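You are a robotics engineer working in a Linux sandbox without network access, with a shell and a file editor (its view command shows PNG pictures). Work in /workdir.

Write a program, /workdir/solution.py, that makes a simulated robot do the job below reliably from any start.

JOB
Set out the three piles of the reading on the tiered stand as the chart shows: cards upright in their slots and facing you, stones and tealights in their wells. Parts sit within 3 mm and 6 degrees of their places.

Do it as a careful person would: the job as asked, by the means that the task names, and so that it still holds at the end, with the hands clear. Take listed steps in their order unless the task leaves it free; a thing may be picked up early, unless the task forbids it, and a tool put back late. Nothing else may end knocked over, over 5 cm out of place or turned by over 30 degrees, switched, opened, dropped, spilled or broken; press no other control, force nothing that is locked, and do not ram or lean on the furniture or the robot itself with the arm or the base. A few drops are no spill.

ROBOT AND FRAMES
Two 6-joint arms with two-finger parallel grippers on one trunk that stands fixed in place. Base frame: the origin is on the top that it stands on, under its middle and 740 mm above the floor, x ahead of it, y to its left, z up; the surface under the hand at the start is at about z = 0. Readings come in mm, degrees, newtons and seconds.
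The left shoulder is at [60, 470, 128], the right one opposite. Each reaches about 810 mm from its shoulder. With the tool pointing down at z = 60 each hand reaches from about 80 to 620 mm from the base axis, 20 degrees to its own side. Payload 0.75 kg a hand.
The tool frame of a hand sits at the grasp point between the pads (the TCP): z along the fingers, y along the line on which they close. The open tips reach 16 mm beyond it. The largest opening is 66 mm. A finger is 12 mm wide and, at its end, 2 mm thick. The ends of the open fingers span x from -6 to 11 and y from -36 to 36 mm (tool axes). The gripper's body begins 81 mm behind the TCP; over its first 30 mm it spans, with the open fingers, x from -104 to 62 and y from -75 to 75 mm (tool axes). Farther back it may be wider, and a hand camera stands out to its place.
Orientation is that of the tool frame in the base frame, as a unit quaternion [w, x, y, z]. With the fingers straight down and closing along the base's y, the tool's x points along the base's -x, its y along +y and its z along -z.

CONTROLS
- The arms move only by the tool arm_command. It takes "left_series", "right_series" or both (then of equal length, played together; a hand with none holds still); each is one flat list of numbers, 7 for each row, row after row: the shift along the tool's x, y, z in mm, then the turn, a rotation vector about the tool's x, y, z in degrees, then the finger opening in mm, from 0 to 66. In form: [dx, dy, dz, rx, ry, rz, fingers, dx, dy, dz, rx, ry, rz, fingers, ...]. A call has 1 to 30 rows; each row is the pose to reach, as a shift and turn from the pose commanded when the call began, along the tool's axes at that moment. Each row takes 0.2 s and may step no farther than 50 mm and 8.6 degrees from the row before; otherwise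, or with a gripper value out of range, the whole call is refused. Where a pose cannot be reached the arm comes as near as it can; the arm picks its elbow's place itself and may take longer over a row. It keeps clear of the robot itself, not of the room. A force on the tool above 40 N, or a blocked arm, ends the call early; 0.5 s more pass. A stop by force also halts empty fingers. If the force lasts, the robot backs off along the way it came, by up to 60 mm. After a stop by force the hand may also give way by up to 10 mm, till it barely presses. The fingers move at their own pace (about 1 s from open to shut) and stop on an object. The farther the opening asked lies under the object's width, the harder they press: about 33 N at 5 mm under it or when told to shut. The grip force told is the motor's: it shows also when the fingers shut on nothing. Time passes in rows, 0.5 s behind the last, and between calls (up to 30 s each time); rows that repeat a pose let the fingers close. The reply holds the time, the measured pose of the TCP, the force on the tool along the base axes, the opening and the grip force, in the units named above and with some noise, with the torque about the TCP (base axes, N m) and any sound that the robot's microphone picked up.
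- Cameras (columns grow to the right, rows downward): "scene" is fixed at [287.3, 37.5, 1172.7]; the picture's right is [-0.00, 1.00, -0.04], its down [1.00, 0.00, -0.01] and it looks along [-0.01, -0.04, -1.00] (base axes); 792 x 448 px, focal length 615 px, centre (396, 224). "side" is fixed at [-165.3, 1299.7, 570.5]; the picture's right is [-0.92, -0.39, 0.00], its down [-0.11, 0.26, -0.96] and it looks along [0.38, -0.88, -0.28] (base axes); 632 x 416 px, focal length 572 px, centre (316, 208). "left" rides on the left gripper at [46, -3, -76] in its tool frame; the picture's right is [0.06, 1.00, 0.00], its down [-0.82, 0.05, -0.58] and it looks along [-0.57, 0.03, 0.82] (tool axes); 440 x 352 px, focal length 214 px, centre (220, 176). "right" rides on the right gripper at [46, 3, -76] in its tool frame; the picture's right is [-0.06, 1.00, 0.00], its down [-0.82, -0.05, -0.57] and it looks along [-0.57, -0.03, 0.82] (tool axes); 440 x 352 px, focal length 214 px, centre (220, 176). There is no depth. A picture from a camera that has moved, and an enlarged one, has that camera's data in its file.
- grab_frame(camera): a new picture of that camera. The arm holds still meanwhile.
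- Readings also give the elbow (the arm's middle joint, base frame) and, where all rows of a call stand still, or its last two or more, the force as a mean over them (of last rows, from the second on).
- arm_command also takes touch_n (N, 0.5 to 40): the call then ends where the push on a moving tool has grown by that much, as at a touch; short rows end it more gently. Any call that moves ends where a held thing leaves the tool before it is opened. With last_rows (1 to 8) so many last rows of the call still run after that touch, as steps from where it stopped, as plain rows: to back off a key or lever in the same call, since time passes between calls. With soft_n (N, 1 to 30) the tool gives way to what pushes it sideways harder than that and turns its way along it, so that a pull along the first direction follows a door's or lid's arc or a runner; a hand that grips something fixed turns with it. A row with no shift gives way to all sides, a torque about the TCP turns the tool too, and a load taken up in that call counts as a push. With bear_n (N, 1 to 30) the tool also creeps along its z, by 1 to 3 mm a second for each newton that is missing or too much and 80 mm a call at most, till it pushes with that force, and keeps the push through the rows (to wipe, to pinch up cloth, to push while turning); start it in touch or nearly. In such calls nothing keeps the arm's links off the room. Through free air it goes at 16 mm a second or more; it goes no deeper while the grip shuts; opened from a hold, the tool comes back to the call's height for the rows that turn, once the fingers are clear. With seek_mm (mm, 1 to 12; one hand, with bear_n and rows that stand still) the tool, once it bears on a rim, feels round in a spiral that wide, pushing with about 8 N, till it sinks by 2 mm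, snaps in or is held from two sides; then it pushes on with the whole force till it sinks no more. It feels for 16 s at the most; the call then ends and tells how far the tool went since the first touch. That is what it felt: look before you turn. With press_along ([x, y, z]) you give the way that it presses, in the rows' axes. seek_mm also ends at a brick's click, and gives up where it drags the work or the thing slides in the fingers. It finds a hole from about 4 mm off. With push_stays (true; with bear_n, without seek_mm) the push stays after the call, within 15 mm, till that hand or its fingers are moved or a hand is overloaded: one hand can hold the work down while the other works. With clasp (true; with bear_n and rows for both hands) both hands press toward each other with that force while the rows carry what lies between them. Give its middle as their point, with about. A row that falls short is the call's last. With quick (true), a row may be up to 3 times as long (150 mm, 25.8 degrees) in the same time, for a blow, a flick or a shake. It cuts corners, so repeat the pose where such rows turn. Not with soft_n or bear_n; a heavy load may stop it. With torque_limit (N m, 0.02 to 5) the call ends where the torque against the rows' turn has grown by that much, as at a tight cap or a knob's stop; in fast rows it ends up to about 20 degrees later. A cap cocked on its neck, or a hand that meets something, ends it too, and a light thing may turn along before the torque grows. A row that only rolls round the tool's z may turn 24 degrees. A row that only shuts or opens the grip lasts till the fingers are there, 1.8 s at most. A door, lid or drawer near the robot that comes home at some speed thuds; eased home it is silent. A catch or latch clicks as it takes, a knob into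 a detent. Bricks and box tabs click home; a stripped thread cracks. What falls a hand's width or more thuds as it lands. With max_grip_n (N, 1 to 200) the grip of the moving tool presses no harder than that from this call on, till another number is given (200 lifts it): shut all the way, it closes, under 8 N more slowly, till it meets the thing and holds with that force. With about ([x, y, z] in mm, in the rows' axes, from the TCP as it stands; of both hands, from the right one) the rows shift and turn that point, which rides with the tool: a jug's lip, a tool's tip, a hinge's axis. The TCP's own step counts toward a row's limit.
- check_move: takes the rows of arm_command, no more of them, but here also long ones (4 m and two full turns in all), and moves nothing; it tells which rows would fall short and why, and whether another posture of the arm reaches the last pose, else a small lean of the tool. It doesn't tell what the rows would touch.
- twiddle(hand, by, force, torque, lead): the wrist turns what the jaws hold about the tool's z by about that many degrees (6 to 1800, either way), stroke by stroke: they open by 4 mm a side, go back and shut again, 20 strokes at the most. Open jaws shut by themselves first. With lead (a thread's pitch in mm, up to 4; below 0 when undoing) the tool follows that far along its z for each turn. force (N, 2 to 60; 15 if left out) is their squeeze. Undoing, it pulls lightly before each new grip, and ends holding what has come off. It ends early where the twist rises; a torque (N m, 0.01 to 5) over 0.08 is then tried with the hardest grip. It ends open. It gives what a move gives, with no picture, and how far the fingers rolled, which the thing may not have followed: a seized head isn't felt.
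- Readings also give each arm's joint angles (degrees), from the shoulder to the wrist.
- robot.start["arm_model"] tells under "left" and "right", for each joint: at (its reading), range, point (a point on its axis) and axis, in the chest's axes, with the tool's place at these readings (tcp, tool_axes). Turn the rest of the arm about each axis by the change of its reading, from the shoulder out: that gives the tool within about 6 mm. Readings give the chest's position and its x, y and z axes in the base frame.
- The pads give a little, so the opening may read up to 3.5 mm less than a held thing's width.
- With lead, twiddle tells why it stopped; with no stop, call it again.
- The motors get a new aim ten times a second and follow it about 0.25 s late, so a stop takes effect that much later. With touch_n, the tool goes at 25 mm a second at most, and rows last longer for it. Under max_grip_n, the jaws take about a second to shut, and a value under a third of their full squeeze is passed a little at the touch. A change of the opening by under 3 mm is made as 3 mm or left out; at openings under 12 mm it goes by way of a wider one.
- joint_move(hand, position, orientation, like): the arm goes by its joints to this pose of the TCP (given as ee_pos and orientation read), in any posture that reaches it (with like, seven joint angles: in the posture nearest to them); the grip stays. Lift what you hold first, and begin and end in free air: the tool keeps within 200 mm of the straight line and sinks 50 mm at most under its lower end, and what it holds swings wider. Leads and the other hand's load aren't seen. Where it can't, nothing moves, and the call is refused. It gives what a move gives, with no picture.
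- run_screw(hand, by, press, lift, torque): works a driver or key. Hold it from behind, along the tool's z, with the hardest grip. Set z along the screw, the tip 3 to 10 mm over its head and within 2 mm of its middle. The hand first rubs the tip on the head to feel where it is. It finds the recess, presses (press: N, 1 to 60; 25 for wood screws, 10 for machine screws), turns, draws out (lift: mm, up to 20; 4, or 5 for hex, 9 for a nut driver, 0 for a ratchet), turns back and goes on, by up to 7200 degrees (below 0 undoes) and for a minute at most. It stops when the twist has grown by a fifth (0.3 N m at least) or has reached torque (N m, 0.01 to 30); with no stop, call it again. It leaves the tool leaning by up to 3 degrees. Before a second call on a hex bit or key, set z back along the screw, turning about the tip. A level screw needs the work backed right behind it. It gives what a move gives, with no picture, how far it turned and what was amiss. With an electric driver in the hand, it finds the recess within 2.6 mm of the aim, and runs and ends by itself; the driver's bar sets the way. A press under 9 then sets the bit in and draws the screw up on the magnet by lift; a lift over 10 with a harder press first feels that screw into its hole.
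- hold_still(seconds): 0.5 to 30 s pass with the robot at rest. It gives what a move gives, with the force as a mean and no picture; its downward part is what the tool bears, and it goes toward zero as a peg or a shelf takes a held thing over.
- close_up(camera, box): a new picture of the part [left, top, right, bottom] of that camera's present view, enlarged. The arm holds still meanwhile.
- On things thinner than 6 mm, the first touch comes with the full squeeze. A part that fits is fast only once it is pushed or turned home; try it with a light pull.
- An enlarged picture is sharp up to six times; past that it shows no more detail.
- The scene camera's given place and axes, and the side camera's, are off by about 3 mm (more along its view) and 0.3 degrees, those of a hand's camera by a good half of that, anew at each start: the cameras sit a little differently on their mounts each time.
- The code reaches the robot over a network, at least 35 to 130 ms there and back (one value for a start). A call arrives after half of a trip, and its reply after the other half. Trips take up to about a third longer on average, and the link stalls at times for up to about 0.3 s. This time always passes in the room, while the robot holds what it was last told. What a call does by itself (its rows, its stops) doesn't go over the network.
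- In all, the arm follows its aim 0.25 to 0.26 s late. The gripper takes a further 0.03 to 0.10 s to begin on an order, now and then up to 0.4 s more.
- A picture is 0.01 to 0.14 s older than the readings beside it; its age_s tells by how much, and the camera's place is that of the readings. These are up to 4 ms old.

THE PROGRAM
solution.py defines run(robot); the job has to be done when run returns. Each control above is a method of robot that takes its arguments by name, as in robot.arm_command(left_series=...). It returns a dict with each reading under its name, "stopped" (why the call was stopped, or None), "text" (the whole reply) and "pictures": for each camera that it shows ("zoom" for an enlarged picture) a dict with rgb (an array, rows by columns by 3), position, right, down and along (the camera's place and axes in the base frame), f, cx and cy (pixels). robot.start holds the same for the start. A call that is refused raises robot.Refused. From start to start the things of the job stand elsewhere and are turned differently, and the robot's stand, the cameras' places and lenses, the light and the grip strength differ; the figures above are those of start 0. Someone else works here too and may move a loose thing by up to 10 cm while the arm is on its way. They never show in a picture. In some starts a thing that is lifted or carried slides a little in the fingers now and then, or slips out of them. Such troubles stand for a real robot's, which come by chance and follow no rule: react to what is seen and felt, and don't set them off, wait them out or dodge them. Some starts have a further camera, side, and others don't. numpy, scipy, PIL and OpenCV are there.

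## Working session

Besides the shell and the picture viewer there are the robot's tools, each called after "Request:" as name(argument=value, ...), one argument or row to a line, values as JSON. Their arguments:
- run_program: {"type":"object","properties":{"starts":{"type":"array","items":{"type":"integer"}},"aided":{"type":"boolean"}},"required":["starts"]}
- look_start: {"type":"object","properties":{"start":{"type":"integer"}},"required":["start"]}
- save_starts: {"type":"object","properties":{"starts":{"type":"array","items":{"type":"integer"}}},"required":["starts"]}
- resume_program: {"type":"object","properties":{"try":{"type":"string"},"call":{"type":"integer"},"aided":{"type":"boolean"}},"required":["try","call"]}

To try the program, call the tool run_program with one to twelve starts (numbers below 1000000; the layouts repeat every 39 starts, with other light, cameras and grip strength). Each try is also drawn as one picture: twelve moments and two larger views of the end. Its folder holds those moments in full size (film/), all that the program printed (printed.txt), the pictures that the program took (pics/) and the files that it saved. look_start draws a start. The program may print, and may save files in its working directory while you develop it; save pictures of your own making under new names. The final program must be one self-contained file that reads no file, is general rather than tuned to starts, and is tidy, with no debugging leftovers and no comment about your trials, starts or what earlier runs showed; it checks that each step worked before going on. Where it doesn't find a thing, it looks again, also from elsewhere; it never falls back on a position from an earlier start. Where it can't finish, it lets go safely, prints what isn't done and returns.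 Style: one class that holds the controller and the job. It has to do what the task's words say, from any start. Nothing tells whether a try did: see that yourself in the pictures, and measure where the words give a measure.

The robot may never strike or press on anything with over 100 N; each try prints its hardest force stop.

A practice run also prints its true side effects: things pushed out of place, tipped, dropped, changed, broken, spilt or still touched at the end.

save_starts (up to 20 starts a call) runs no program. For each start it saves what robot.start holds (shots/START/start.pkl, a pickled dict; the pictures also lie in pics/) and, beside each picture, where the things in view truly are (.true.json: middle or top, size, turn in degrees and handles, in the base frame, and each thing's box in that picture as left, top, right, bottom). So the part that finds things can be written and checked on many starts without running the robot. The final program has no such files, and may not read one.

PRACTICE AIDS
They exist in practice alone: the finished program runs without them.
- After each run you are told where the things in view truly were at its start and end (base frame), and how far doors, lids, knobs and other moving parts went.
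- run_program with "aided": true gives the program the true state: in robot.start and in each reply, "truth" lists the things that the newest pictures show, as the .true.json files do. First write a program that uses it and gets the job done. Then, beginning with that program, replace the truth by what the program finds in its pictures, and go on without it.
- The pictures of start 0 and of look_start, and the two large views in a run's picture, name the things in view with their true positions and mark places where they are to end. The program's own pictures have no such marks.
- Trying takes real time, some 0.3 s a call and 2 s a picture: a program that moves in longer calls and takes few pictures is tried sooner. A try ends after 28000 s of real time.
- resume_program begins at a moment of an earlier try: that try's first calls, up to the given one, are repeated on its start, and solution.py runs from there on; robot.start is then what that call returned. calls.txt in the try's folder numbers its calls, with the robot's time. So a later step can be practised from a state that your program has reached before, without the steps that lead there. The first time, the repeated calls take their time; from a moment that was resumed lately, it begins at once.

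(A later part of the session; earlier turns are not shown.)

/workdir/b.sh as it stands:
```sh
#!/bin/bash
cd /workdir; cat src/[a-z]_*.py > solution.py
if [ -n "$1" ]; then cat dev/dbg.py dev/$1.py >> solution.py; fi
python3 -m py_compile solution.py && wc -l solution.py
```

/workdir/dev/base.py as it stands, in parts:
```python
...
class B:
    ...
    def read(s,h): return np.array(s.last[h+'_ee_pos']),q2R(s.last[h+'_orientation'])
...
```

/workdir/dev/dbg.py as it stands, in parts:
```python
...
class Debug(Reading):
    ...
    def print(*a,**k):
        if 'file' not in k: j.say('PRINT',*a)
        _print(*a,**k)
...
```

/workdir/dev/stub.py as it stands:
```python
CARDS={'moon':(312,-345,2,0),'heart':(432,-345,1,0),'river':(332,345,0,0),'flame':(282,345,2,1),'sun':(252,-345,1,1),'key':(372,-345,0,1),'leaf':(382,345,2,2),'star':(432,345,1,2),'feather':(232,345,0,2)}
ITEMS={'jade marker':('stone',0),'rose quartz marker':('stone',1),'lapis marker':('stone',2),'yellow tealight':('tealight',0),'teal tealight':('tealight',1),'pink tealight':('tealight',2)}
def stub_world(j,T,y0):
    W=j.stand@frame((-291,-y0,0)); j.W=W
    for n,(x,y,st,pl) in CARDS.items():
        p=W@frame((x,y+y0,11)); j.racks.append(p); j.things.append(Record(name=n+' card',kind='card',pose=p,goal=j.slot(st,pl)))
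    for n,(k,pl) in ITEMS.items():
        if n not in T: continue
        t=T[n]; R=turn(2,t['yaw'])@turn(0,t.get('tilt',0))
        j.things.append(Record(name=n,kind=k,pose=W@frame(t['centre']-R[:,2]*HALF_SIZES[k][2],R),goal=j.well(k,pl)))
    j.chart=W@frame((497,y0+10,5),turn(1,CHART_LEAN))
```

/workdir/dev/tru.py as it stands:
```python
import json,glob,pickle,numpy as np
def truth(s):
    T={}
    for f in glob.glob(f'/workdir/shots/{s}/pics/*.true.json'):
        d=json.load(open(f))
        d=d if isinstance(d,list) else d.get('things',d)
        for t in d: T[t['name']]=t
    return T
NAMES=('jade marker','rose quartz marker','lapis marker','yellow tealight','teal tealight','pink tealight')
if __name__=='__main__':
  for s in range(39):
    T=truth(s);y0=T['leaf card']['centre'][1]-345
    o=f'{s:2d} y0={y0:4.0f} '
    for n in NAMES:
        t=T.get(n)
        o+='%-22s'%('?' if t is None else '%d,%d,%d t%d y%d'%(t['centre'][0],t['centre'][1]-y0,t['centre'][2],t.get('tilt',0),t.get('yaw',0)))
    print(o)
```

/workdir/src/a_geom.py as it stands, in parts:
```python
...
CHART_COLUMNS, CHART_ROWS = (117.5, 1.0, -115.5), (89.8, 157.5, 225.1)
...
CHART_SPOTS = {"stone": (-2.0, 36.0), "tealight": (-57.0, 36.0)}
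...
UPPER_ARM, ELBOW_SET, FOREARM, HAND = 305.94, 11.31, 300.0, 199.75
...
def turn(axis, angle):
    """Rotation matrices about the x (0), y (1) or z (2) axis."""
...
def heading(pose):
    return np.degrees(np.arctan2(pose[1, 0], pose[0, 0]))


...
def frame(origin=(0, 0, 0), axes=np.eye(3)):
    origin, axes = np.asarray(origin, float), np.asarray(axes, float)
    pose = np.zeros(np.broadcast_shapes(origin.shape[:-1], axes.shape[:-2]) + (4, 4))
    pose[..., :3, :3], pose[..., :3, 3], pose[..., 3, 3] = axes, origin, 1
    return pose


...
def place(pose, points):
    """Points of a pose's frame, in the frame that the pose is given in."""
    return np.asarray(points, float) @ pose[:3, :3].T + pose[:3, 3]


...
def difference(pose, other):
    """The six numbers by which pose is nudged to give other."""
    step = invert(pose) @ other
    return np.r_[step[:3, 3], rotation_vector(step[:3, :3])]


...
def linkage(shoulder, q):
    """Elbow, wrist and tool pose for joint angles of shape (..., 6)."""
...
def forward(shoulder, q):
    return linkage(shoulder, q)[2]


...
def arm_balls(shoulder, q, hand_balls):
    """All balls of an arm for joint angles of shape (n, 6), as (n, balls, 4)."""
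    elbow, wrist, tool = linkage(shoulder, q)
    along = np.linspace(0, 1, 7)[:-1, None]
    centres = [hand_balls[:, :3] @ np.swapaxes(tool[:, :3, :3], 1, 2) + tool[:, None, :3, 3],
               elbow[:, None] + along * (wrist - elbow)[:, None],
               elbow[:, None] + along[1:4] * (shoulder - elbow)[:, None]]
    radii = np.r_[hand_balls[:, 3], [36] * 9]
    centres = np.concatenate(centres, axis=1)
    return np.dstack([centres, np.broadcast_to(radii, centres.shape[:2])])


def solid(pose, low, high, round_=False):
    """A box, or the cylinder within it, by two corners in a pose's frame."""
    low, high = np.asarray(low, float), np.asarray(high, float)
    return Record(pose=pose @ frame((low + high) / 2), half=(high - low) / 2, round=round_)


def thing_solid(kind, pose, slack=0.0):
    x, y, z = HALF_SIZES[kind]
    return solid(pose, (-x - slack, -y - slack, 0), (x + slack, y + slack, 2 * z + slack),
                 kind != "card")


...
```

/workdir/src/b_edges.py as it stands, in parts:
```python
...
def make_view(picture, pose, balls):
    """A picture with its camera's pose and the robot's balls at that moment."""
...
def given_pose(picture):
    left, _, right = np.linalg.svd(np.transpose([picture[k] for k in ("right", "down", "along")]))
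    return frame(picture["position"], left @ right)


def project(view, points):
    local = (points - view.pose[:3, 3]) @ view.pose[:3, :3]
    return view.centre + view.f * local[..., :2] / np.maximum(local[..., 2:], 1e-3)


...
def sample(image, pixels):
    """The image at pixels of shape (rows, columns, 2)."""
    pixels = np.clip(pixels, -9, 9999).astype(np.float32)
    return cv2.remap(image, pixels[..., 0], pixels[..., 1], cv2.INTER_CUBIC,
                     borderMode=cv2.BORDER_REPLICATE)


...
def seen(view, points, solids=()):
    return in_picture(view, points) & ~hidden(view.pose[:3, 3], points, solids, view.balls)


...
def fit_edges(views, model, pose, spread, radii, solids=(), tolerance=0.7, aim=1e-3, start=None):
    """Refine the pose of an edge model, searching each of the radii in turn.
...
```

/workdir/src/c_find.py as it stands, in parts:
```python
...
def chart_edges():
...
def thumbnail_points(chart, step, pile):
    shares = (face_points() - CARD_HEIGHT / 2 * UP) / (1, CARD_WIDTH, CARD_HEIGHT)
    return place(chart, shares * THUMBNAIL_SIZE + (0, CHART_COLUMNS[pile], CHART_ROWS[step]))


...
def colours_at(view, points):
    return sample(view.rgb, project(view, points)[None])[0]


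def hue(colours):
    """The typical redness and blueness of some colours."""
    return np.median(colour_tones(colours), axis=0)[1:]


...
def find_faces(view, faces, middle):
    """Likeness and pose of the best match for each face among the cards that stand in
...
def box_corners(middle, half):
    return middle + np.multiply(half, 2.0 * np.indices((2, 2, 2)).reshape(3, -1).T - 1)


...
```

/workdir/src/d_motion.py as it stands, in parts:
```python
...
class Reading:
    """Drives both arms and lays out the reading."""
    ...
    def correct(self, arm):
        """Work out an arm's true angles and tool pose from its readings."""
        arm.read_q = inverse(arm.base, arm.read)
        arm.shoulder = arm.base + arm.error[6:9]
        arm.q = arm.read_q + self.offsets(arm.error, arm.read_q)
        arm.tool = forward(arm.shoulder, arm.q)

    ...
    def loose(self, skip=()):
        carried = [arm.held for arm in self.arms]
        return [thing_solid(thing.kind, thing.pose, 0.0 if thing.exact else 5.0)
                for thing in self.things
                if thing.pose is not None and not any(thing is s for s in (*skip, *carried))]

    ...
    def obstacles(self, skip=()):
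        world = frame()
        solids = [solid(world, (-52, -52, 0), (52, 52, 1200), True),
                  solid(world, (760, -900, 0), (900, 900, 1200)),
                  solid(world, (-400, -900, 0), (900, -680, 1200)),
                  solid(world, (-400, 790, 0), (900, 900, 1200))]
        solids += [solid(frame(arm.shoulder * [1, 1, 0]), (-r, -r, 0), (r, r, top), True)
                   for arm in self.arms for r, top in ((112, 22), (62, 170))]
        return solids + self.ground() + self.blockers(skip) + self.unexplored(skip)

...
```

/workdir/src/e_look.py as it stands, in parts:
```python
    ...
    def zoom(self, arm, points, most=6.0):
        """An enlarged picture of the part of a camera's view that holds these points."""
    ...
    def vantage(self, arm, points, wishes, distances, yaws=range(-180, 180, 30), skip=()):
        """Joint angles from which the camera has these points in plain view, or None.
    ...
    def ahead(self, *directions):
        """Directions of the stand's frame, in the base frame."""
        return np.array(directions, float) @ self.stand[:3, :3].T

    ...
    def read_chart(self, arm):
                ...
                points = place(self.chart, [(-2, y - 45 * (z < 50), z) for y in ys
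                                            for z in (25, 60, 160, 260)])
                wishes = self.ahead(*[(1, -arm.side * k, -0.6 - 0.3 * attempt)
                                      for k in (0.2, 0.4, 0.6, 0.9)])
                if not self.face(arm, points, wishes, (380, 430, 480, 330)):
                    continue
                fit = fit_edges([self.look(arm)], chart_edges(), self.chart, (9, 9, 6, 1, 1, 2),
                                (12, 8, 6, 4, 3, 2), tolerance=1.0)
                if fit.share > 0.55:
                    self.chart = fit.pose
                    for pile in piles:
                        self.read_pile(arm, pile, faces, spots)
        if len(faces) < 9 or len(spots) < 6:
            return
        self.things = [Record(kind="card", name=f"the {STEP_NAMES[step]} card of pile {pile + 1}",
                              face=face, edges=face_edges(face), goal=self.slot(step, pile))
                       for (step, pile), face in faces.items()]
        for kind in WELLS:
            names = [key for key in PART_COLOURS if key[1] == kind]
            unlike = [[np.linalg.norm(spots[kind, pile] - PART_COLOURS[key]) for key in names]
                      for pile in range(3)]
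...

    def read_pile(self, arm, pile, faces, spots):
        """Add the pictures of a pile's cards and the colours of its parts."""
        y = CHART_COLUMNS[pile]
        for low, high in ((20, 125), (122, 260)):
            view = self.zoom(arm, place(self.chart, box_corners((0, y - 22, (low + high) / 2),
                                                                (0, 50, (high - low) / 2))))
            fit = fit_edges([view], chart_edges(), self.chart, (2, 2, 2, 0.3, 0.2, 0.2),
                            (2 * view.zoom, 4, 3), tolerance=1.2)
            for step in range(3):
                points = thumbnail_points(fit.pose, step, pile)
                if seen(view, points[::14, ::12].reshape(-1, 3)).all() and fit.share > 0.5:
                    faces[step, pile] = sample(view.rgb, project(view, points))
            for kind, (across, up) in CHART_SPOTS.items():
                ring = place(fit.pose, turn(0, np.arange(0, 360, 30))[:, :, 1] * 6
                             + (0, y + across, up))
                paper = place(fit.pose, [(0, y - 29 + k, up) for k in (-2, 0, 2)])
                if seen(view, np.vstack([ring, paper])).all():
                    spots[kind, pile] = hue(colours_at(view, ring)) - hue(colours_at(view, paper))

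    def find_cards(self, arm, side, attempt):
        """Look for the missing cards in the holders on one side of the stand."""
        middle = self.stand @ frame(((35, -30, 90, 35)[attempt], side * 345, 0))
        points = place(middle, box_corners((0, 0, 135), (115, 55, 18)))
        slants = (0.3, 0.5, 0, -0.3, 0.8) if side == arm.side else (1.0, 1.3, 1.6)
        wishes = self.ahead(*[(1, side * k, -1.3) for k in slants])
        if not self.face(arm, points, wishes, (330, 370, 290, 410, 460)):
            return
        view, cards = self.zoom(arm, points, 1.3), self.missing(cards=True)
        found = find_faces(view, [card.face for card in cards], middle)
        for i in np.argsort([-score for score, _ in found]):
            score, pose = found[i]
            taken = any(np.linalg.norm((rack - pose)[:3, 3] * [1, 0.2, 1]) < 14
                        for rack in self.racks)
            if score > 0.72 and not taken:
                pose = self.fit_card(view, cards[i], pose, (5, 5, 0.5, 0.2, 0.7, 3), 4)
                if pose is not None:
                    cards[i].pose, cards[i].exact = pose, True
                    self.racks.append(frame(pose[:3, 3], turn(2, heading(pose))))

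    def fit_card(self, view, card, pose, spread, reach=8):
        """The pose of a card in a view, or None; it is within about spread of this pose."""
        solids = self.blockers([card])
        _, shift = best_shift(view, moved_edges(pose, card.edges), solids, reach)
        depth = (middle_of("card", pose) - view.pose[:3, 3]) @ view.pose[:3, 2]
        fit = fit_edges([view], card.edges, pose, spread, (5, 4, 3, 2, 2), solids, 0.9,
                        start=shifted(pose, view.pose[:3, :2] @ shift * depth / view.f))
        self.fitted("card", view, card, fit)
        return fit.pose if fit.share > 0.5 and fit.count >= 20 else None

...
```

Request:
run_program(
  starts=[4,13],
  aided=true,
)

```text
start 4: the program ran to its end; ended at 169 s after 98 calls; force stops 0; side effects: none; picture: runs/016_start4/film.png
truly, at the start (base frame, mm): moon card middle [312.0, -345.0, 82.0], turned -90.0 degrees; flame card middle [282.0, 345.0, 82.0], turned -90.0 degrees; leaf card middle [382.0, 345.0, 82.0], turned -90.0 degrees; heart card middle [432.0, -345.0, 82.0], turned -90.0 degrees; sun card middle [252.0, -345.0, 82.0], turned -90.0 degrees; star card middle [432.0, 345.0, 82.0], turned -90.0 degrees; river card middle [332.0, 345.0, 82.0], turned -90.0 degrees; key card middle [372.0, -345.0, 82.0], turned -90.0 degrees; feather card middle [232.0, 345.0, 82.0], turned -90.0 degrees; jade marker middle [323.0, -237.0, 30.0], turned 90.0 degrees; yellow tealight middle [306.0, 241.0, 17.0], turned 58.0 degrees; rose quartz marker middle [174.0, 237.0, 30.0], turned -48.0 degrees; teal tealight middle [265.0, -249.0, 17.0], turned 164.0 degrees; lapis marker middle [560.0, 264.0, 21.0], turned 170.0 degrees; pink tealight middle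 [433.0, -107.0, 17.0], turned -152.0 degrees; sun cloth middle [439.0, 564.0, 25.0], its own corners [[325.0, 579.0, 54.0], [368.0, 530.0, 1.0], [598.0, 545.0, 15.0], [463.0, 706.0, 12.0]], 31% lying open
truly, at the end (base frame, mm): moon card middle [312.0, -345.0, 82.0], turned -90.0 degrees; flame card middle [282.0, 345.0, 82.0], turned -90.0 degrees; leaf card middle [382.0, 345.0, 82.0], turned -90.0 degrees; heart card middle [432.0, -345.0, 82.0], turned -90.0 degrees; sun card middle [252.0, -345.0, 82.0], turned -90.0 degrees; star card middle [432.0, 345.0, 82.0], turned -90.0 degrees; river card middle [332.0, 345.0, 82.0], turned -90.0 degrees; key card middle [372.0, -345.0, 82.0], turned -90.0 degrees; feather card middle [232.0, 345.0, 82.0], turned -90.0 degrees; jade marker middle [323.0, -237.0, 30.0], turned 90.0 degrees; yellow tealight middle [306.0, 241.0, 17.0], turned 58.0 degrees; rose quartz marker middle [174.0, 237.0, 30.0], turned -48.0 degrees; teal tealight middle [265.0, -249.0, 17.0], turned 164.0 degrees; lapis marker middle [560.0, 264.0, 21.0], turned 170.0 degrees; pink tealight middle [433.0, -107.0, 17.0], turned -152.0 degrees; sun cloth middle [439.0, 564.0, 25.0], its own corners [[325.0, 579.0, 54.0], [368.0, 530.0, 1.0], [598.0, 545.0, 15.0], [463.0, 706.0, 12.0]], 31% lying open
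Traceback (most recent call last):
  File "solution.py", line 1929, in debug_run
    try: f(j)
         ~^^^
  File "solution.py", line 1934, in f
    j.survey()
    ~~~~~~~~^^
  File "solution.py", line 1255, in survey
    self.find_cards(arm, arm.side if attempt < 3 else -arm.side, attempt)
    ~~~~~~~~~~~~~~~^^^^^^^^^^^^^^^^^^^^^^^^^^^^^^^^^^^^^^^^^^^^^^^^^^^^^^
  File "solution.py", line 1339, in find_cards
    if not self.face(arm, points, wishes, (330, 370, 290, 410, 460)):
           ~~~~~~~~~^^^^^^^^^^^^^^^^^^^^^^^^^^^^^^^^^^^^^^^^^^^^^^^^
  File "solution.py", line 1161, in face
    self.travel(arm, q, WIDEST)
    ~~~~~~~~~~~^^^^^^^^^^^^^^^^
  File "solution.py", line 1044, in travel
    self.play(arm, path, width)
    ~~~~~~~~~^^^^^^^^^^^^^^^^^^
  File "solution.py", line 984, in play
    raise Trouble(f"the {arm.name} arm was stopped: {reply['stopped']}")
<run_path>.Trouble: the right arm was stopped: stopped in row 8 (right hand): the arm was blocked (upper arm on something outside); the commanded pose is now the measured one

calls 98 pics 50 t 169 real 155 cpu 10

start 13: the program ran to its end; ended at 130 s after 88 calls; force stops 0; side effects: none; picture: runs/016_start13/film.png
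truly, at the start (base frame, mm): moon card middle [312.0, -345.0, 82.0], turned -90.0 degrees; flame card middle [282.0, 345.0, 82.0], turned -90.0 degrees; leaf card middle [382.0, 345.0, 82.0], turned -90.0 degrees; heart card middle [432.0, -345.0, 82.0], turned -90.0 degrees; sun card middle [252.0, -345.0, 82.0], turned -90.0 degrees; star card middle [432.0, 345.0, 82.0], turned -90.0 degrees; river card middle [332.0, 345.0, 82.0], turned -90.0 degrees; key card middle [372.0, -345.0, 82.0], turned -90.0 degrees; feather card middle [232.0, 345.0, 82.0], turned -90.0 degrees; jade marker middle [495.0, -170.0, 14.0], turned 84.0 degrees; yellow tealight middle [389.0, 241.0, 17.0], turned 178.0 degrees; rose quartz marker middle [194.0, 225.0, 30.0], turned 19.0 degrees; teal tealight middle [337.0, -262.0, 17.0], turned 85.0 degrees; lapis marker middle [486.0, 149.0, 14.0], turned -91.0 degrees; pink tealight middle [454.0, -74.0, 17.0], turned -16.0 degrees; tiered stand middle [291.0, 0.0, 46.0], turned -90.0 degrees
truly, at the end (base frame, mm): moon card middle [312.0, -345.0, 82.0], turned -90.0 degrees; flame card middle [282.0, 345.0, 82.0], turned -90.0 degrees; leaf card middle [382.0, 345.0, 82.0], turned -90.0 degrees; heart card middle [432.0, -345.0, 82.0], turned -90.0 degrees; sun card middle [252.0, -345.0, 82.0], turned -90.0 degrees; star card middle [432.0, 345.0, 82.0], turned -90.0 degrees; river card middle [332.0, 345.0, 82.0], turned -90.0 degrees; key card middle [372.0, -345.0, 82.0], turned -90.0 degrees; feather card middle [232.0, 345.0, 82.0], turned -90.0 degrees; jade marker middle [495.0, -170.0, 14.0], turned 84.0 degrees; yellow tealight middle [389.0, 241.0, 17.0], turned 178.0 degrees; rose quartz marker middle [194.0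, 225.0, 30.0], turned 19.0 degrees; teal tealight middle [337.0, -262.0, 17.0], turned 85.0 degrees; lapis marker middle [486.0, 149.0, 14.0], turned -91.0 degrees; pink tealight middle [454.0, -74.0, 17.0], turned -16.0 degrees; sun cloth middle [439.0, 564.0, 25.0], its own corners [[325.0, 579.0, 54.0], [368.0, 530.0, 1.0], [599.0, 545.0, 15.0], [464.0, 706.0, 12.0]], 31% lying open
Traceback (most recent call last):
  File "solution.py", line 1929, in debug_run
    try: f(j)
         ~^^^
  File "solution.py", line 1934, in f
    j.survey()
    ~~~~~~~~^^
  File "solution.py", line 1251, in survey
    raise Trouble("the chart cannot be read")
<run_path>.Trouble: the chart cannot be read

calls 88 pics 49 t 130 real 123 cpu 5
```

```bash
cd /workdir && cat runs/016_start4/notes.txt | cut -c1-150; echo; cat runs/016_start13/notes.txt | cut -c1-150
cat > dev/lg.py <<'EOF'
import pickle,numpy as np,cv2,glob
def load(run):
    D=pickle.load(open(glob.glob(f'/workdir/runs/{run}*/log.pkl')[0] if not glob.glob(f'/workdir/runs/{run}/log.pkl') else f'/workdir/runs/{run}/log.pkl','rb'))
    for l in D['log']:
        if l['pic']['rgb'].ndim<3: l['pic']['rgb']=cv2.imdecode(l['pic']['rgb'],1)
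    return D
def tile(ims,name,cols=4,size=(440,352)):
    ims=[cv2.resize(np.clip(i,0,255).astype(np.uint8),size,interpolation=cv2.INTER_AREA) if size else np.clip(i,0,255).astype(np.uint8) for i in ims]
    while len(ims)%cols: ims.append(ims[0]*0)
    cv2.imwrite('/workdir/view/'+name,np.vstack([np.hstack(ims[i:i+cols]) for i in range(0,len(ims),cols)])[...,::-1])
def label(im,t): return cv2.putText(np.ascontiguousarray(np.clip(im,0,255).astype(np.uint8)),t,(4,14),0,.45,(255,255,0),1)
def mont(L,idx,name,cols=4,size=(440,352)):
    tile([label(cv2.resize(L[i]['pic']['rgb'],(440,352)),f"{i} {L[i]['tag']} {L[i]['camera']}") for i in idx],name,cols,size)
if __name__=='__main__':
    import sys
    L=load(sys.argv[1])['log']; idx=eval('['+sys.argv[2]+']'); idx=[j for i in idx for j in (i if isinstance(i,range) else [i])]
    c=min(len(idx),int(sys.argv[3]) if len(sys.argv)>3 else 4); mont(L,idx,'m.png',c,(440,352) if c<4 else (330,264))
EOF
python3 dev/lg.py 016_start13 "range(7,19)"
```

```text
[11 t=16 p1]    steady left 415 0.88 [-2.5 -9.2 -1.6 -1.1 -0.9  1.8]
[13 t=20 p2]    steady left 123 0.78 [ 1.6 -2.2 -2.   0.2 -0.  -0.2]
[16 t=29 p3]    steady left 88 0.9 [ 0.8  3.8  1.1  0.5  0.2 -0.2]
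[18 t=31 p4]    steady left 190 0.86 [ 2.1  2.2 -0.6  0.1 -0.2  0.1]
[21 t=40 p5]    steady left 297 0.84 [ 0.5  1.5  0.9  0.3 -0.   0.1]
[23 t=45 p6]    steady left 125 0.84 [-1.6 -0.1 -2.  -0.1  0.1  0.2]
[25 t=48 p7]    steady left 331 0.89 [ 1.3  0.1  0.5 -0.  -0.2  0.2]
[27 t=53 p8]    steady left 96 0.85 [ 0.2 -1.2 -3.2 -0.2 -0.2  0.1]
[47 t=77 p22]    steady right 382 0.83 [  2.8 -14.6   4.   -3.7   1.9  -1.8]
[49 t=82 p23]    steady right 335 0.87 [ 0.   2.  -0.5  0.2 -0.3  0. ]
[52 t=90 p24]    steady right 90 0.91 [-1.8  4.6  1.   0.7 -0.2  0.2]
[54 t=92 p25]    steady right 389 0.87 [-2.5 -1.4 -0.4 -0.2  0.5 -0.1]
[57 t=101 p26]    steady right 198 0.9 [ 1.8  1.6  0.1  0.2 -0.3 -0.5]
[59 t=106 p27]    steady right 258 0.82 [ 0.7 -2.2 -0.9 -0.6 -0.3 -0.1]
[61 t=109 p28]    steady right 289 0.87 [-1.7  1.4  1.3  0.4  0.2  0. ]
[63 t=114 p29]    steady right 42 0.86 [ 1.3 -0.2  0.  -0.4  0.1 -0.3]
[86 t=138 p46]    fit card heart card right 143 0.43 err [2.7 0.3 0.1] tilt 0.2/0
[86 t=138 p46]    fit card moon card right 271 0.67 err [2.  0.  0.1] tilt 0.2/0
[86 t=138 p46]    fit card sun card right 295 0.76 err [1.9 0.3 0.1] tilt 0.4/0
[86 t=138 p46]    fit card key card right 120 0.78 err [8.7 6.4 0.3] tilt 0.8/0
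[90 t=150 p47]    fit card star card left 172 0.42 err [ 0.9  0.  -0.1] tilt 0.1/0
[90 t=150 p47]    fit card leaf card left 180 0.44 err [0.5 0.1 0.1] tilt 0.1/0
[90 t=150 p47]    fit card flame card left 266 0.63 err [ 0.7  0.1 -0.1] tilt 0.0/0
[90 t=150 p47]    fit card river card left 186 0.9 err [0.5 0.  0.1] tilt 0.0/0
[90 t=150 p47]    fit card feather card left 332 0.81 err [0.8 0.  0.1] tilt 0.2/0
[93 t=156 p48]    fit card heart card right 94 0.95 err [-1.5 -0.2  0. ] tilt 0.1/0
[96 t=162 p49]    fit card leaf card left 101 0.86 err [1.6 0.2 0.1] tilt 0.2/0
[98 t=169 p49] REPLY stopped in row 8 (right hand): the arm was blocked (upper arm on something outside); the commanded pose is now the measured one [

[12 t=18 p1]    steady left 89 0.78 [12.5 14.2  3.1  3.7 -1.4 -0.7]
[14 t=22 p2]    steady left 435 0.84 [-1.8  2.6  2.  -0.1  0.6  0. ]
[17 t=30 p3]    steady left 134 0.89 [-1.   1.1  0.3  0.3  0.4  0. ]
[19 t=32 p4]    steady left 318 0.85 [-3.2  2.9  0.9  0.3  0.7 -0.3]
[22 t=41 p5]    steady left 84 0.76 [-1.5 -1.8 -2.4 -0.5  0.   0.4]
[24 t=46 p6]    steady left 161 0.89 [-1.4  0.1 -2.1 -0.3  0.3  0.3]
[26 t=49 p7]    steady left 262 0.88 [ 1.4  0.1  0.5 -0.  -0.1 -0.1]
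[28 t=53 p8]    steady left 173 0.92 [-0.3  0.1 -1.1 -0.  -0.   0.2]
[51 t=77 p25]    steady right 417 0.87 [ 2.3  3.3 10.1 -0.2 -0.1 -0.5]
[53 t=81 p26]    steady right 257 0.85 [ 1.5  4.6 -0.1  0.4 -0.6 -0.2]
[56 t=89 p27]    steady right 189 0.91 [-1.3 -0.4 -0.3 -0.1  0.  -0. ]
[58 t=91 p28]    steady right 438 0.86 [-0.2 -1.7  0.4 -0.2 -0.3 -0.1]
[61 t=100 p29]    steady right 151 0.88 [ 0.8  0.3  0.7  0.  -0.  -0. ]
[63 t=105 p30]    steady right 274 0.83 [-0.7 -1.4  0.1 -0.3 -0.1  0. ]
[65 t=108 p31]    steady right 279 0.91 [ 0.9  1.2  0.3 -0.  -0.1  0. ]
[67 t=112 p32]    steady right 147 0.75 [-0.4  2.5  0.9  0.5  0.1  0.2]
```

View /workdir/view/m.png

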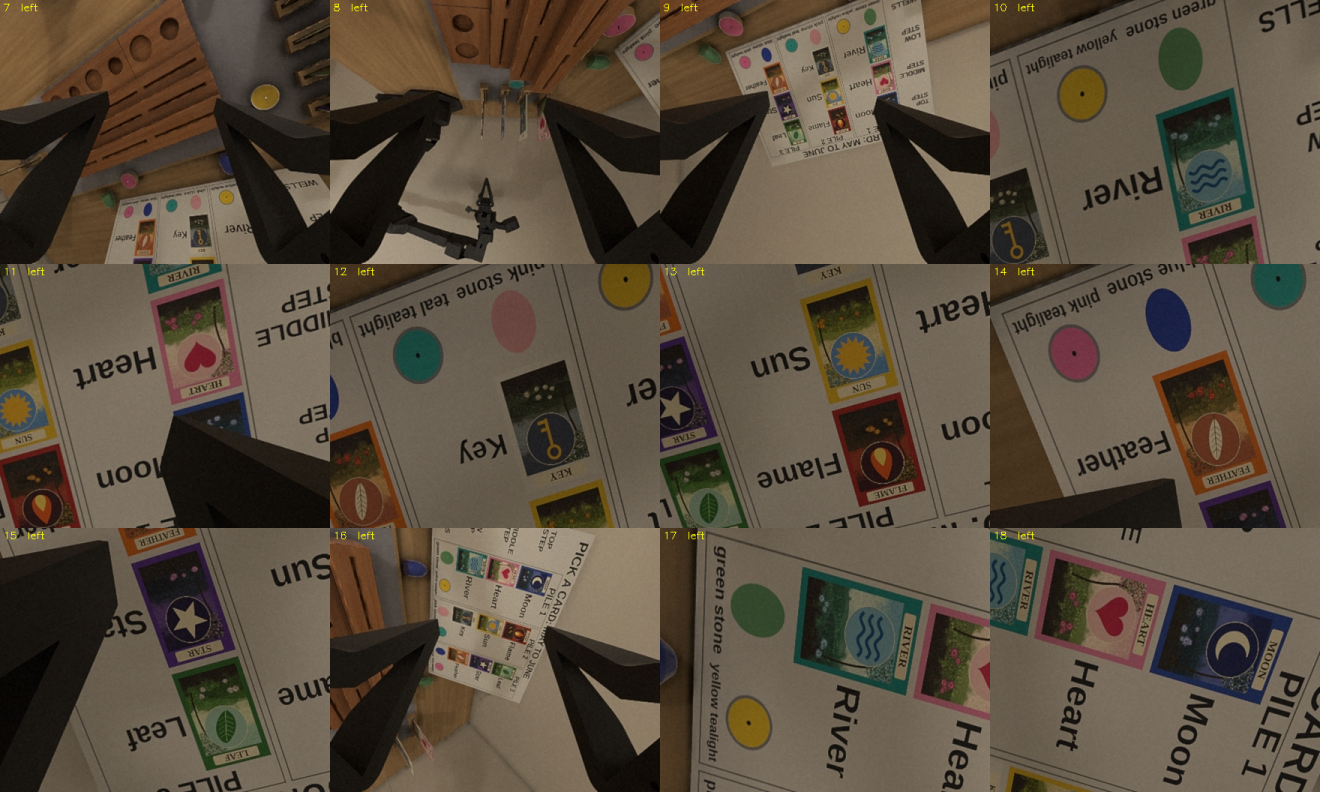

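```bash
cd /workdir && tail -3 runs/016_start4/calls.txt | cut -c1-600; ls runs/016_start4 runs/016_start4/film | head -30
cat > dev/off.py <<'EOF'
import sys,pickle,time,glob; sys.path.insert(0,'/workdir/dev')
exec(''.join(open(f).read() for f in sorted(glob.glob('/workdir/src/[a-z]_*.py'))));exec(open('/workdir/dev/stub.py').read())
from tru import truth
from lg import *
np.set_printoptions(suppress=True,precision=2,linewidth=200)
def offline(s):
    j=Reading(Record(start=pickle.load(open(f'/workdir/shots/{s}/start.pkl','rb'))));T=truth(s);y0=T['leaf card']['centre'][1]-345
    j.stand=frame((291,y0,0));stub_world(j,T,y0);j.surveyed=True
    for t in j.things: t.exact=True;t.done=False;t.false_leads=[]
    for a in j.arms: a.q=np.array([-8.0*a.side,-28,105,0,100,-8.0*a.side]);a.goal=a.q;a.tool=forward(a.shoulder,a.q)
    return j
def at(D,n):
    """the controller's state at picture n, and that view"""
    j=Reading(Record(start=D['start']));l=D['log'][n];j.stand=D['stand'];j.chart=l['chart'];j.racks=l['racks'];j.greys=D.get('greys',{});j.scene_pose=D.get('scene_pose');j.surveyed=True
    j.things=[]
    for t,u in zip(l['things'],D['things']):
        r=Record(**{**u,**t});r.goal=Record(**u['goal']);r.false_leads=[];j.things.append(r)
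    for a,x in zip(j.arms,l['arms']):
        a.error=x['error'];a.read=forward(a.base,x['read_q']);a.width=x['width'];j.correct(a);a.goal=a.q;a.grip=x['grip'];a.held=next((t for t in j.things if t.name==x['held']),None)
    v=make_view(l['pic'],l['pose'],l['balls'].astype(float));v.camera=l['camera'];v.tag=l['tag'];v.l=l;v.truth=l.get('truth');v.zoom=v.f/D['start']['pictures'][v.camera]['f']
    return j,v
def euler(p): return Rotation.from_matrix(p[:3,:3]).as_euler('ZYX',degrees=True)
def draw(v,P,col=(255,0,0),im=None):
    im=np.clip(v.rgb*1.3,0,255).astype(np.uint8) if im is None else im
    for p in project(v,P): cv2.circle(im,tuple(np.clip(p*4,-9999,9999).round().astype(int).tolist()),3,col,-1,shift=2)
    return im
exec(open('/workdir/dev/dbg.py').read().split('class Debug')[0])
np.set_printoptions(suppress=True,precision=2,linewidth=200)
EOF
cat > dev/t13.py <<'EOF'
from off import *
for run,idx in(('016_start13',[*range(9,25),*range(33,49)]),):
  D=load(run)
  for n in idx:
    j,v=at(D,n)
    if v.zoom<1.01: f=fit_edges([v],chart_edges(),j.chart,(9,9,6,1,1,2),(12,8,6,4,3,2),tolerance=1.0);print(n,'whole',f.count,round(f.share,2),difference(j.chart,f.pose));continue
    f=fit_edges([v],chart_edges(),j.chart,(2,2,2,.3,.2,.2),(2*v.zoom,4,3),tolerance=1.2)
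    print(n,round(v.zoom,1),f.count,round(f.share,2),difference(j.chart,f.pose),[(s,p) for s in range(3) for p in range(3) if seen(v,thumbnail_points(f.pose,s,p)[::14,::12].reshape(-1,3)).all()])
EOF
cd dev && python3 t13.py
```

```text
96 162.3 s close_up
97 166.3 s arm_command
98 168.6 s arm_command
runs/016_start4:
calls.txt
film
film.png
log.pkl
notes.txt
pics
printed.txt
solution.py

runs/016_start4/film:
00_0s.png
01_12s.png
02_21s.png
03_38s.png
04_53s.png
05_65s.png
06_88s.png
07_106s.png
08_120s.png
09_138s.png
10_156s.png
11_169s.png
9 whole 226 0.76 [ 0.42  1.4  -0.48 -0.4   0.66 -0.03]
10 3.7 35 0.64 [ 1.12  0.07 -0.23 -0.17 -0.03  0.02] [(0, 0)]
11 3.6 69 0.91 [ 0.09  0.19 -0.58 -0.01 -0.02  0.01] [(1, 0)]
12 4.0 19 0.36 [ 0.14  0.41  1.06  0.02 -0.01 -0.  ] [(0, 1)]
13 3.9 87 0.92 [ 0.05  0.31 -0.63  0.   -0.06 -0.02] [(1, 1), (2, 1)]
14 4.4 44 0.83 [ 0.49  0.15 -0.53 -0.   -0.07  0.04] [(0, 2)]
15 4.2 60 0.98 [-0.08  0.5  -0.44  0.05 -0.03 -0.03] [(1, 2), (2, 2)]
16 whole 224 0.75 [ 1.04  1.07 -0.34  0.03 -0.21 -0.22]
17 4.1 47 0.84 [ 2.39 -0.07 -0.54 -0.16 -0.17 -0.02] [(0, 0)]
18 3.8 71 0.95 [-0.56  0.43 -0.48  0.09 -0.04  0.03] [(1, 0), (2, 0)]
19 whole 163 0.77 [ 0.21 -0.73  0.56 -0.05  0.1  -0.11]
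20 4.1 24 0.43 [-0.96  0.33  0.94 -0.03 -0.04  0.01] [(0, 1)]
21 3.8 64 0.86 [-0.62  0.61 -0.81  0.06 -0.06  0.11] [(1, 1), (2, 1)]
22 whole 224 0.76 [-0.42  0.84  0.31  0.13 -0.26  0.21]
23 4.8 25 0.44 [ 0.79 -0.03  0.37  0.05  0.    0.03] [(0, 1)]
24 3.1 86 0.8 [ 0.31 -0.06 -0.66 -0.03  0.    0.02] [(1, 1), (2, 1)]
33 whole 231 0.75 [ 0.83 -2.21 -1.49  0.    0.04 -0.01]
34 5.0 32 0.76 [-0.82 -0.56 -0.53  0.02 -0.01  0.05] [(0, 0)]
35 4.3 60 0.94 [ 0.37  0.37 -0.83  0.05  0.03 -0.03] []
36 4.8 16 0.38 [ 0.34  0.04 -0.9  -0.12  0.01  0.01] [(0, 1)]
37 4.1 79 0.94 [ 0.29  0.11 -0.79 -0.01  0.01  0.04] [(1, 1), (2, 1)]
38 4.5 36 0.92 [-0.42  0.16 -0.87 -0.03  0.02  0.03] [(0, 2)]
39 3.9 63 1.0 [-0.22  0.25 -0.7   0.04 -0.03  0.04] [(1, 2), (2, 2)]
40 whole 219 0.76 [ 1.28 -1.41 -0.4  -0.13 -0.16 -0.21]
41 4.1 46 0.88 [ 1.32  0.22 -1.08 -0.01 -0.17  0.11] [(0, 0)]
42 3.7 73 0.99 [-0.37 -0.23 -0.97 -0.07 -0.01  0.08] [(1, 0), (2, 0)]
43 whole 184 0.8 [ 0.32  0.45  0.64  0.01 -0.03 -0.04]
44 3.7 29 0.48 [ 2.52  1.26 -0.58 -0.   -0.09 -0.03] [(0, 1)]
45 3.5 72 0.85 [-0.46  1.44  0.24  0.1   0.03  0.08] [(1, 1), (2, 1)]
46 whole 170 0.76 [-0.46 -0.17 -1.35 -0.15  0.14 -0.01]
47 5.0 17 0.33 [ 0.05  0.14  0.41  0.   -0.01  0.  ] [(0, 1)]
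48 4.4 52 0.91 [-1.46  0.27  0.15  0.11 -0.09  0.1 ] [(1, 1), (2, 1)]
```

View /workdir/runs/016_start4/film.png

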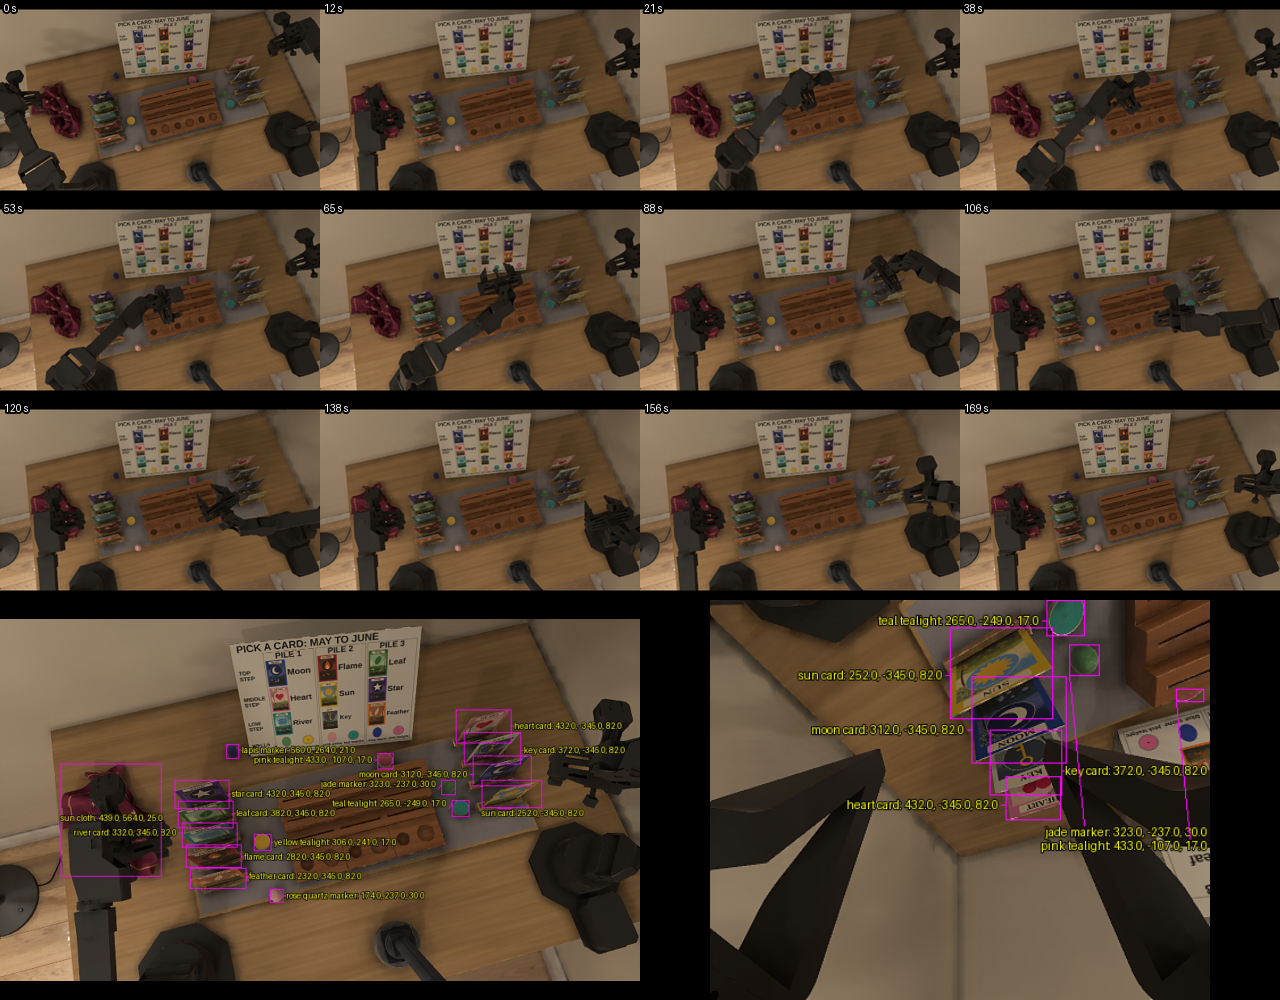

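```bash
cd /workdir/dev && cat > t14.py <<'EOF'
from off import *
D=load('016_start4');j,v=at(D,49);j.surveyed=False
a=j.arms[1]
for b in j.arms: b.q=np.array([-8.0*b.side,-28,105,0,100,-8.0*b.side])
for att in range(3):
  side=-1;middle = j.stand @ frame(((35, -30, 90, 35)[att], side * 345, 0))
  points = place(middle, box_corners((0, 0, 135), (115, 55, 18)))
  wishes = j.ahead(*[(1, side * k, -1.3) for k in (0.3, 0.5, 0, -0.3, 0.8)])
  q=j.vantage(a,points,wishes,(330,370,290,410,460));print(q,linkage(a.shoulder,q)[:2])
import glob
for r in sorted(glob.glob('/workdir/runs/01[1-6]*')):
  try: L=load(r.split('/')[-1])['log']
  except Exception as e: continue
  if 'arms' not in L[0]: continue
  Q=np.array([[x['read_q'] for x in l['arms']] for l in L])
  E=np.array([[linkage(x['base'],x['read_q'])[0] for x in l['arms']] for l in L])
  print(r,Q[:,:,1].min(0),E.min(0),E.max(0)[:,1])
print(D['start']['arm_model']['right']['range'])
EOF
python3 t14.py; ls ../runs/016_start4/pics | tail -3
```

```text
[ 67.05 -24.16  95.   -21.41 110.81  63.27] (array([  17.02, -529.78,  424.69]), array([ 127.5 , -268.83,  523.19]))
[ 97.09 -39.46 106.87 -27.28 108.02 138.65] (array([  61.37, -610.34,  396.17]), array([  27.18, -335.48,  511.41]))
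[ 54.98 -19.36  91.13 -20.95 105.79  52.39] (array([  18.97, -502.19,  429.34]), array([ 182.5 , -268.84,  523.19]))
113_zoom.png
116_zoom.json
116_zoom.pngTraceback (most recent call last):
  File "/workdir/dev/t14.py", line 14, in <module>
    if 'arms' not in L[0]: continue
                     ~^^^
IndexError: list index out of range
```

View /workdir/shots/4/pics/000_side.png

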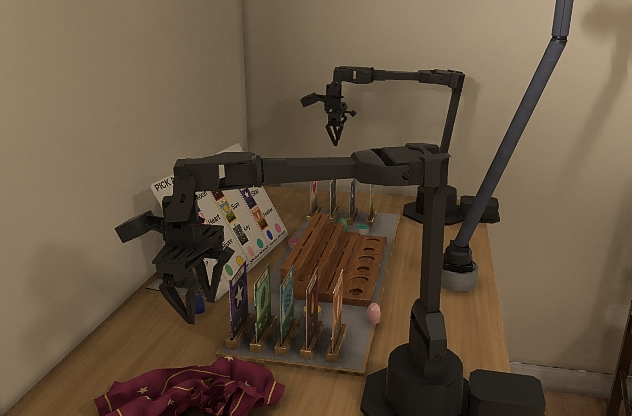

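```bash
cd /workdir/dev && cat > t14.py <<'EOF'
from off import *
import os
ims=[]
for s in (0,4,9,13,22,30):
    st=pickle.load(open(f'/workdir/shots/{s}/start.pkl','rb'))
    if 'side' not in st['pictures']: continue
    p=st['pictures']['side'];v=make_view(p,given_pose(p),())
    im=np.clip(v.rgb*1.6,0,255).astype(np.uint8)
    for y,c in((-620,(255,0,0)),(-680,(0,255,0))):
        im=draw(v,np.array([(x,y,-740) for x in range(-900,300,40)],float),c,im)
        for x in (700,760): im=draw(v,np.array([(x,y,z) for z in range(0,900,40)],float),c,im)
    ims.append(im);print(s,p['position'])
tile(ims[:4],'m.png',2,(632,416))
for r in sorted(glob.glob('/workdir/runs/01[1-6]*')):
  try: L=load(r.split('/')[-1])['log'];L[0]['arms']
  except Exception as e: continue
  Q=np.array([[x['read_q'] for x in l['arms']] for l in L])
  E=np.array([[linkage(x['base'],x['read_q'])[0] for x in l['arms']] for l in L])
  print(r,Q[:,:,1].min(0),E.min(0).ravel(),E.max(0)[:,1])
EOF
python3 t14.py
```

```text
0 [-165.3 1299.7  570.5]
4 [  62.8 1296.5  655.1]
9 [ 302.6 1063.7  492.2]
13 [  42.7 1179.6  441.4]
22 [138.1 906.8 397.6]
30 [110.7 906.2 361. ]
/workdir/runs/014_start4 [-55.64 -28.91] [-117.45  292.4   346.83  -31.66 -490.47  287.29] [ 590.35 -220.11]
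/workdir/runs/015_start13 [-28.42 -28.24] [ -28.94  238.43  326.15  -28.32 -505.26  334.75] [ 500.12 -246.63]
/workdir/runs/015_start22 [-28.09 -35.11] [ -27.41  234.13  297.04  -29.98 -592.88  363.03] [ 483.78 -322.33]
/workdir/runs/015_start34 [-28.14 -28.23] [ -27.78  246.04  333.3   -28.49 -503.17  331.48] [ 506.94 -244.58]
/workdir/runs/016_start13 [-28.84 -28.2 ] [ -31.12  319.68  381.49  -28.02 -482.55  368.48] [ 483.99 -300.87]
/workdir/runs/016_start4 [-39.18 -30.89] [ -29.61  281.76  363.22  -30.05 -569.5   377.86] [ 611.02 -329.97]
```

View /workdir/view/m.png

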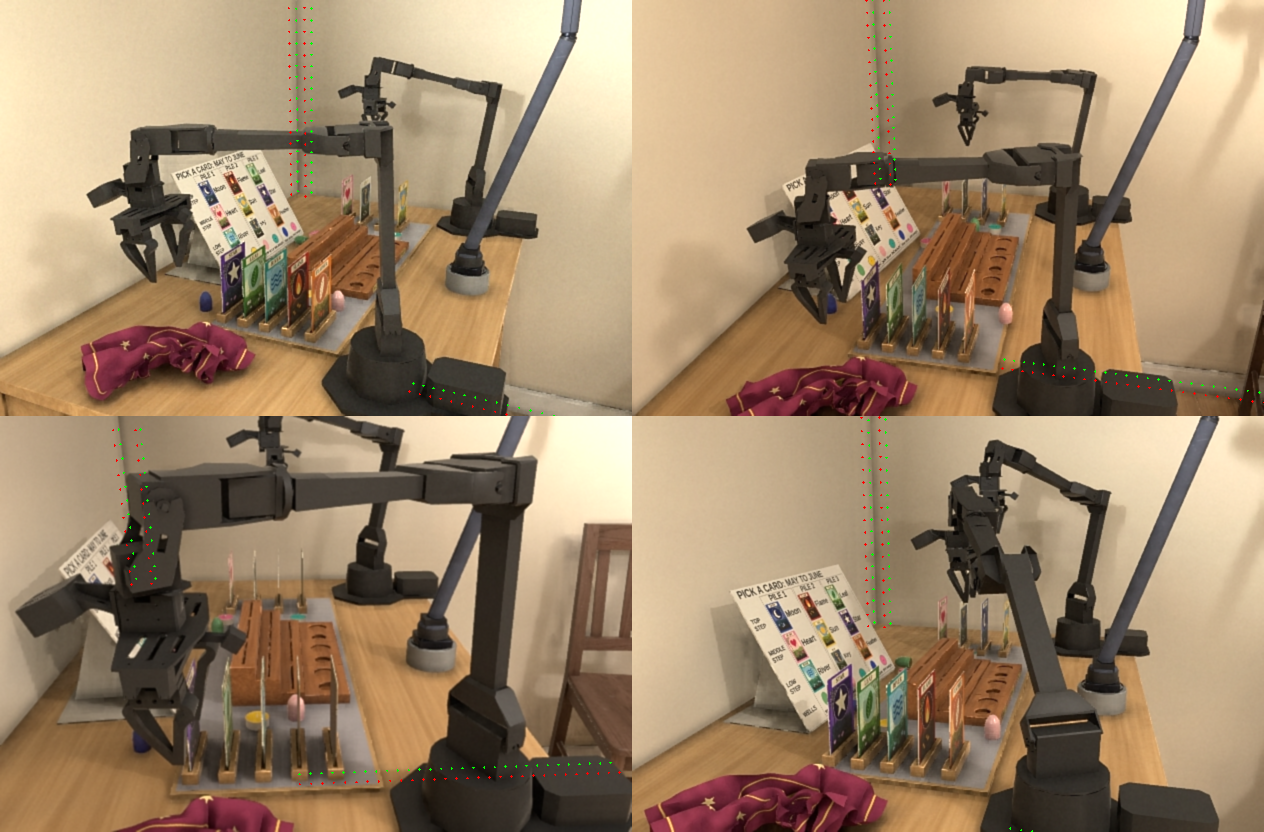

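```bash
cd /workdir && cat > dev/ed.py <<'EOF'
A='/workdir/src/a_geom.py';B='/workdir/src/b_edges.py';C='/workdir/src/c_find.py';D='/workdir/src/d_motion.py';E='/workdir/src/e_look.py';F='/workdir/src/f_handle.py';G='/workdir/src/g_job.py';DBG='/workdir/dev/dbg.py'
def sub(f,a,b):
    s=open(f).read(); assert s.count(a)==1,(f,a,s.count(a)); open(f,'w').write(s.replace(a,b))
def between(f,a,b,new):
    s=open(f).read(); assert s.count(a)==1,(f,a,s.count(a)); i=s.index(a); j=len(s) if b is None else s.index(b,i+1); open(f,'w').write(s[:i]+new+s[j:])
EOF
cd dev && python3 - <<'EOF'
from ed import *
sub(A,'''    along = np.linspace(0, 1, 7)[:-1, None]
''','''    along = np.linspace(0, 1, 7)[:-1, None]
    corner = shoulder + FOREARM * (turn(2, q[:, 0]) @ turn(1, q[:, 1]))[..., 2]
''')
sub(A,'''               elbow[:, None] + along * (wrist - elbow)[:, None],
''','''               elbow[:, None] + along * (wrist - elbow)[:, None], corner[:, None],
''')
sub(A,"[36] * 9]","[36] * 10]")
sub(D,'''solid(world, (-400, -900, 0), (900, -680, 1200)),''','''solid(world, (-400, -900, 0), (900, -670, 1200)),''')
sub(D,'''solid(world, (760, -900, 0), (900, 900, 1200)),''','''solid(world, (-400, -52, 0), (0, 52, 1200)),
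                  solid(world, (725, -900, 0), (900, 900, 1200)),''')
sub(E,'''                if fit.share > 0.55:
                    self.chart = fit.pose
                    for pile in piles:
                        self.read_pile(arm, pile, faces, spots)
''','''                if fit.share > 0.55:
                    self.chart = fit.pose
                    self.read_piles(arm, piles, faces, spots)
''')
between(E,"    def read_pile(","    def find_cards(",'''    def read_piles(self, arm, piles, faces, spots):
        """Add the pictures of some piles' cards and the colours of their parts."""
        views = [self.zoom(arm, place(self.chart, box_corners((0, CHART_COLUMNS[pile] - 22, z),
                                                              (0, 50, half))))
                 for pile in piles for z, half in ((72, 53), (191, 69))]
        fit = fit_edges(views, chart_edges(), self.chart, (2, 2, 2, 0.3, 0.2, 0.2), (8, 5, 4, 3),
                        tolerance=1.2)
        for view, pile in product(views, piles if fit.share > 0.5 else ()):
            for step in range(3):
                points = thumbnail_points(fit.pose, step, pile)
                if seen(view, points[::14, ::12].reshape(-1, 3)).all():
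                    faces.setdefault((step, pile), sample(view.rgb, project(view, points)))
            for kind, (across, up) in CHART_SPOTS.items():
                y = CHART_COLUMNS[pile]
                ring = place(fit.pose, turn(0, np.arange(0, 360, 30))[:, :, 1] * 6
                             + (0, y + across, up))
                paper = place(fit.pose, [(0, y - 29 + k, up) for k in (-2, 0, 2)])
                if seen(view, np.vstack([ring, paper])).all():
                    spots[kind, pile] = hue(colours_at(view, ring)) - hue(colours_at(view, paper))

''')
between(E,"        found = find_faces(","    def fit_card(",'''        found = find_faces(view, [card.face for card in cards], middle)
        for (score, pose), card in sorted(zip(found, cards), key=lambda pair: -pair[0][0]):
            others = [other.pose for other in self.things if other.pose is not None]
            if score > 0.72 and all(np.linalg.norm((other - pose)[:3, 3] * [1, 0.2, 1]) > 14
                                    for other in others):
                card.pose = pose
        poses = [None if card.pose is None else
                 self.fit_card(view, card, card.pose, (5, 5, 0.5, 0.2, 0.7, 3), 4) for card in cards]
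        for card, pose in zip(cards, poses):
            card.pose, card.exact = pose, pose is not None
            if card.exact:
                self.racks.append(frame(pose[:3, 3], turn(2, heading(pose))))

''')
sub(D,'''thing_solid(thing.kind, thing.pose, 0.0 if thing.exact else 5.0)''','''thing_solid(thing.kind, thing.pose,
                            0.0 if thing.exact or thing.kind == "card" else 5.0)''')
EOF
cd .. && ./b.sh surv
```

```text
1944 solution.py
```

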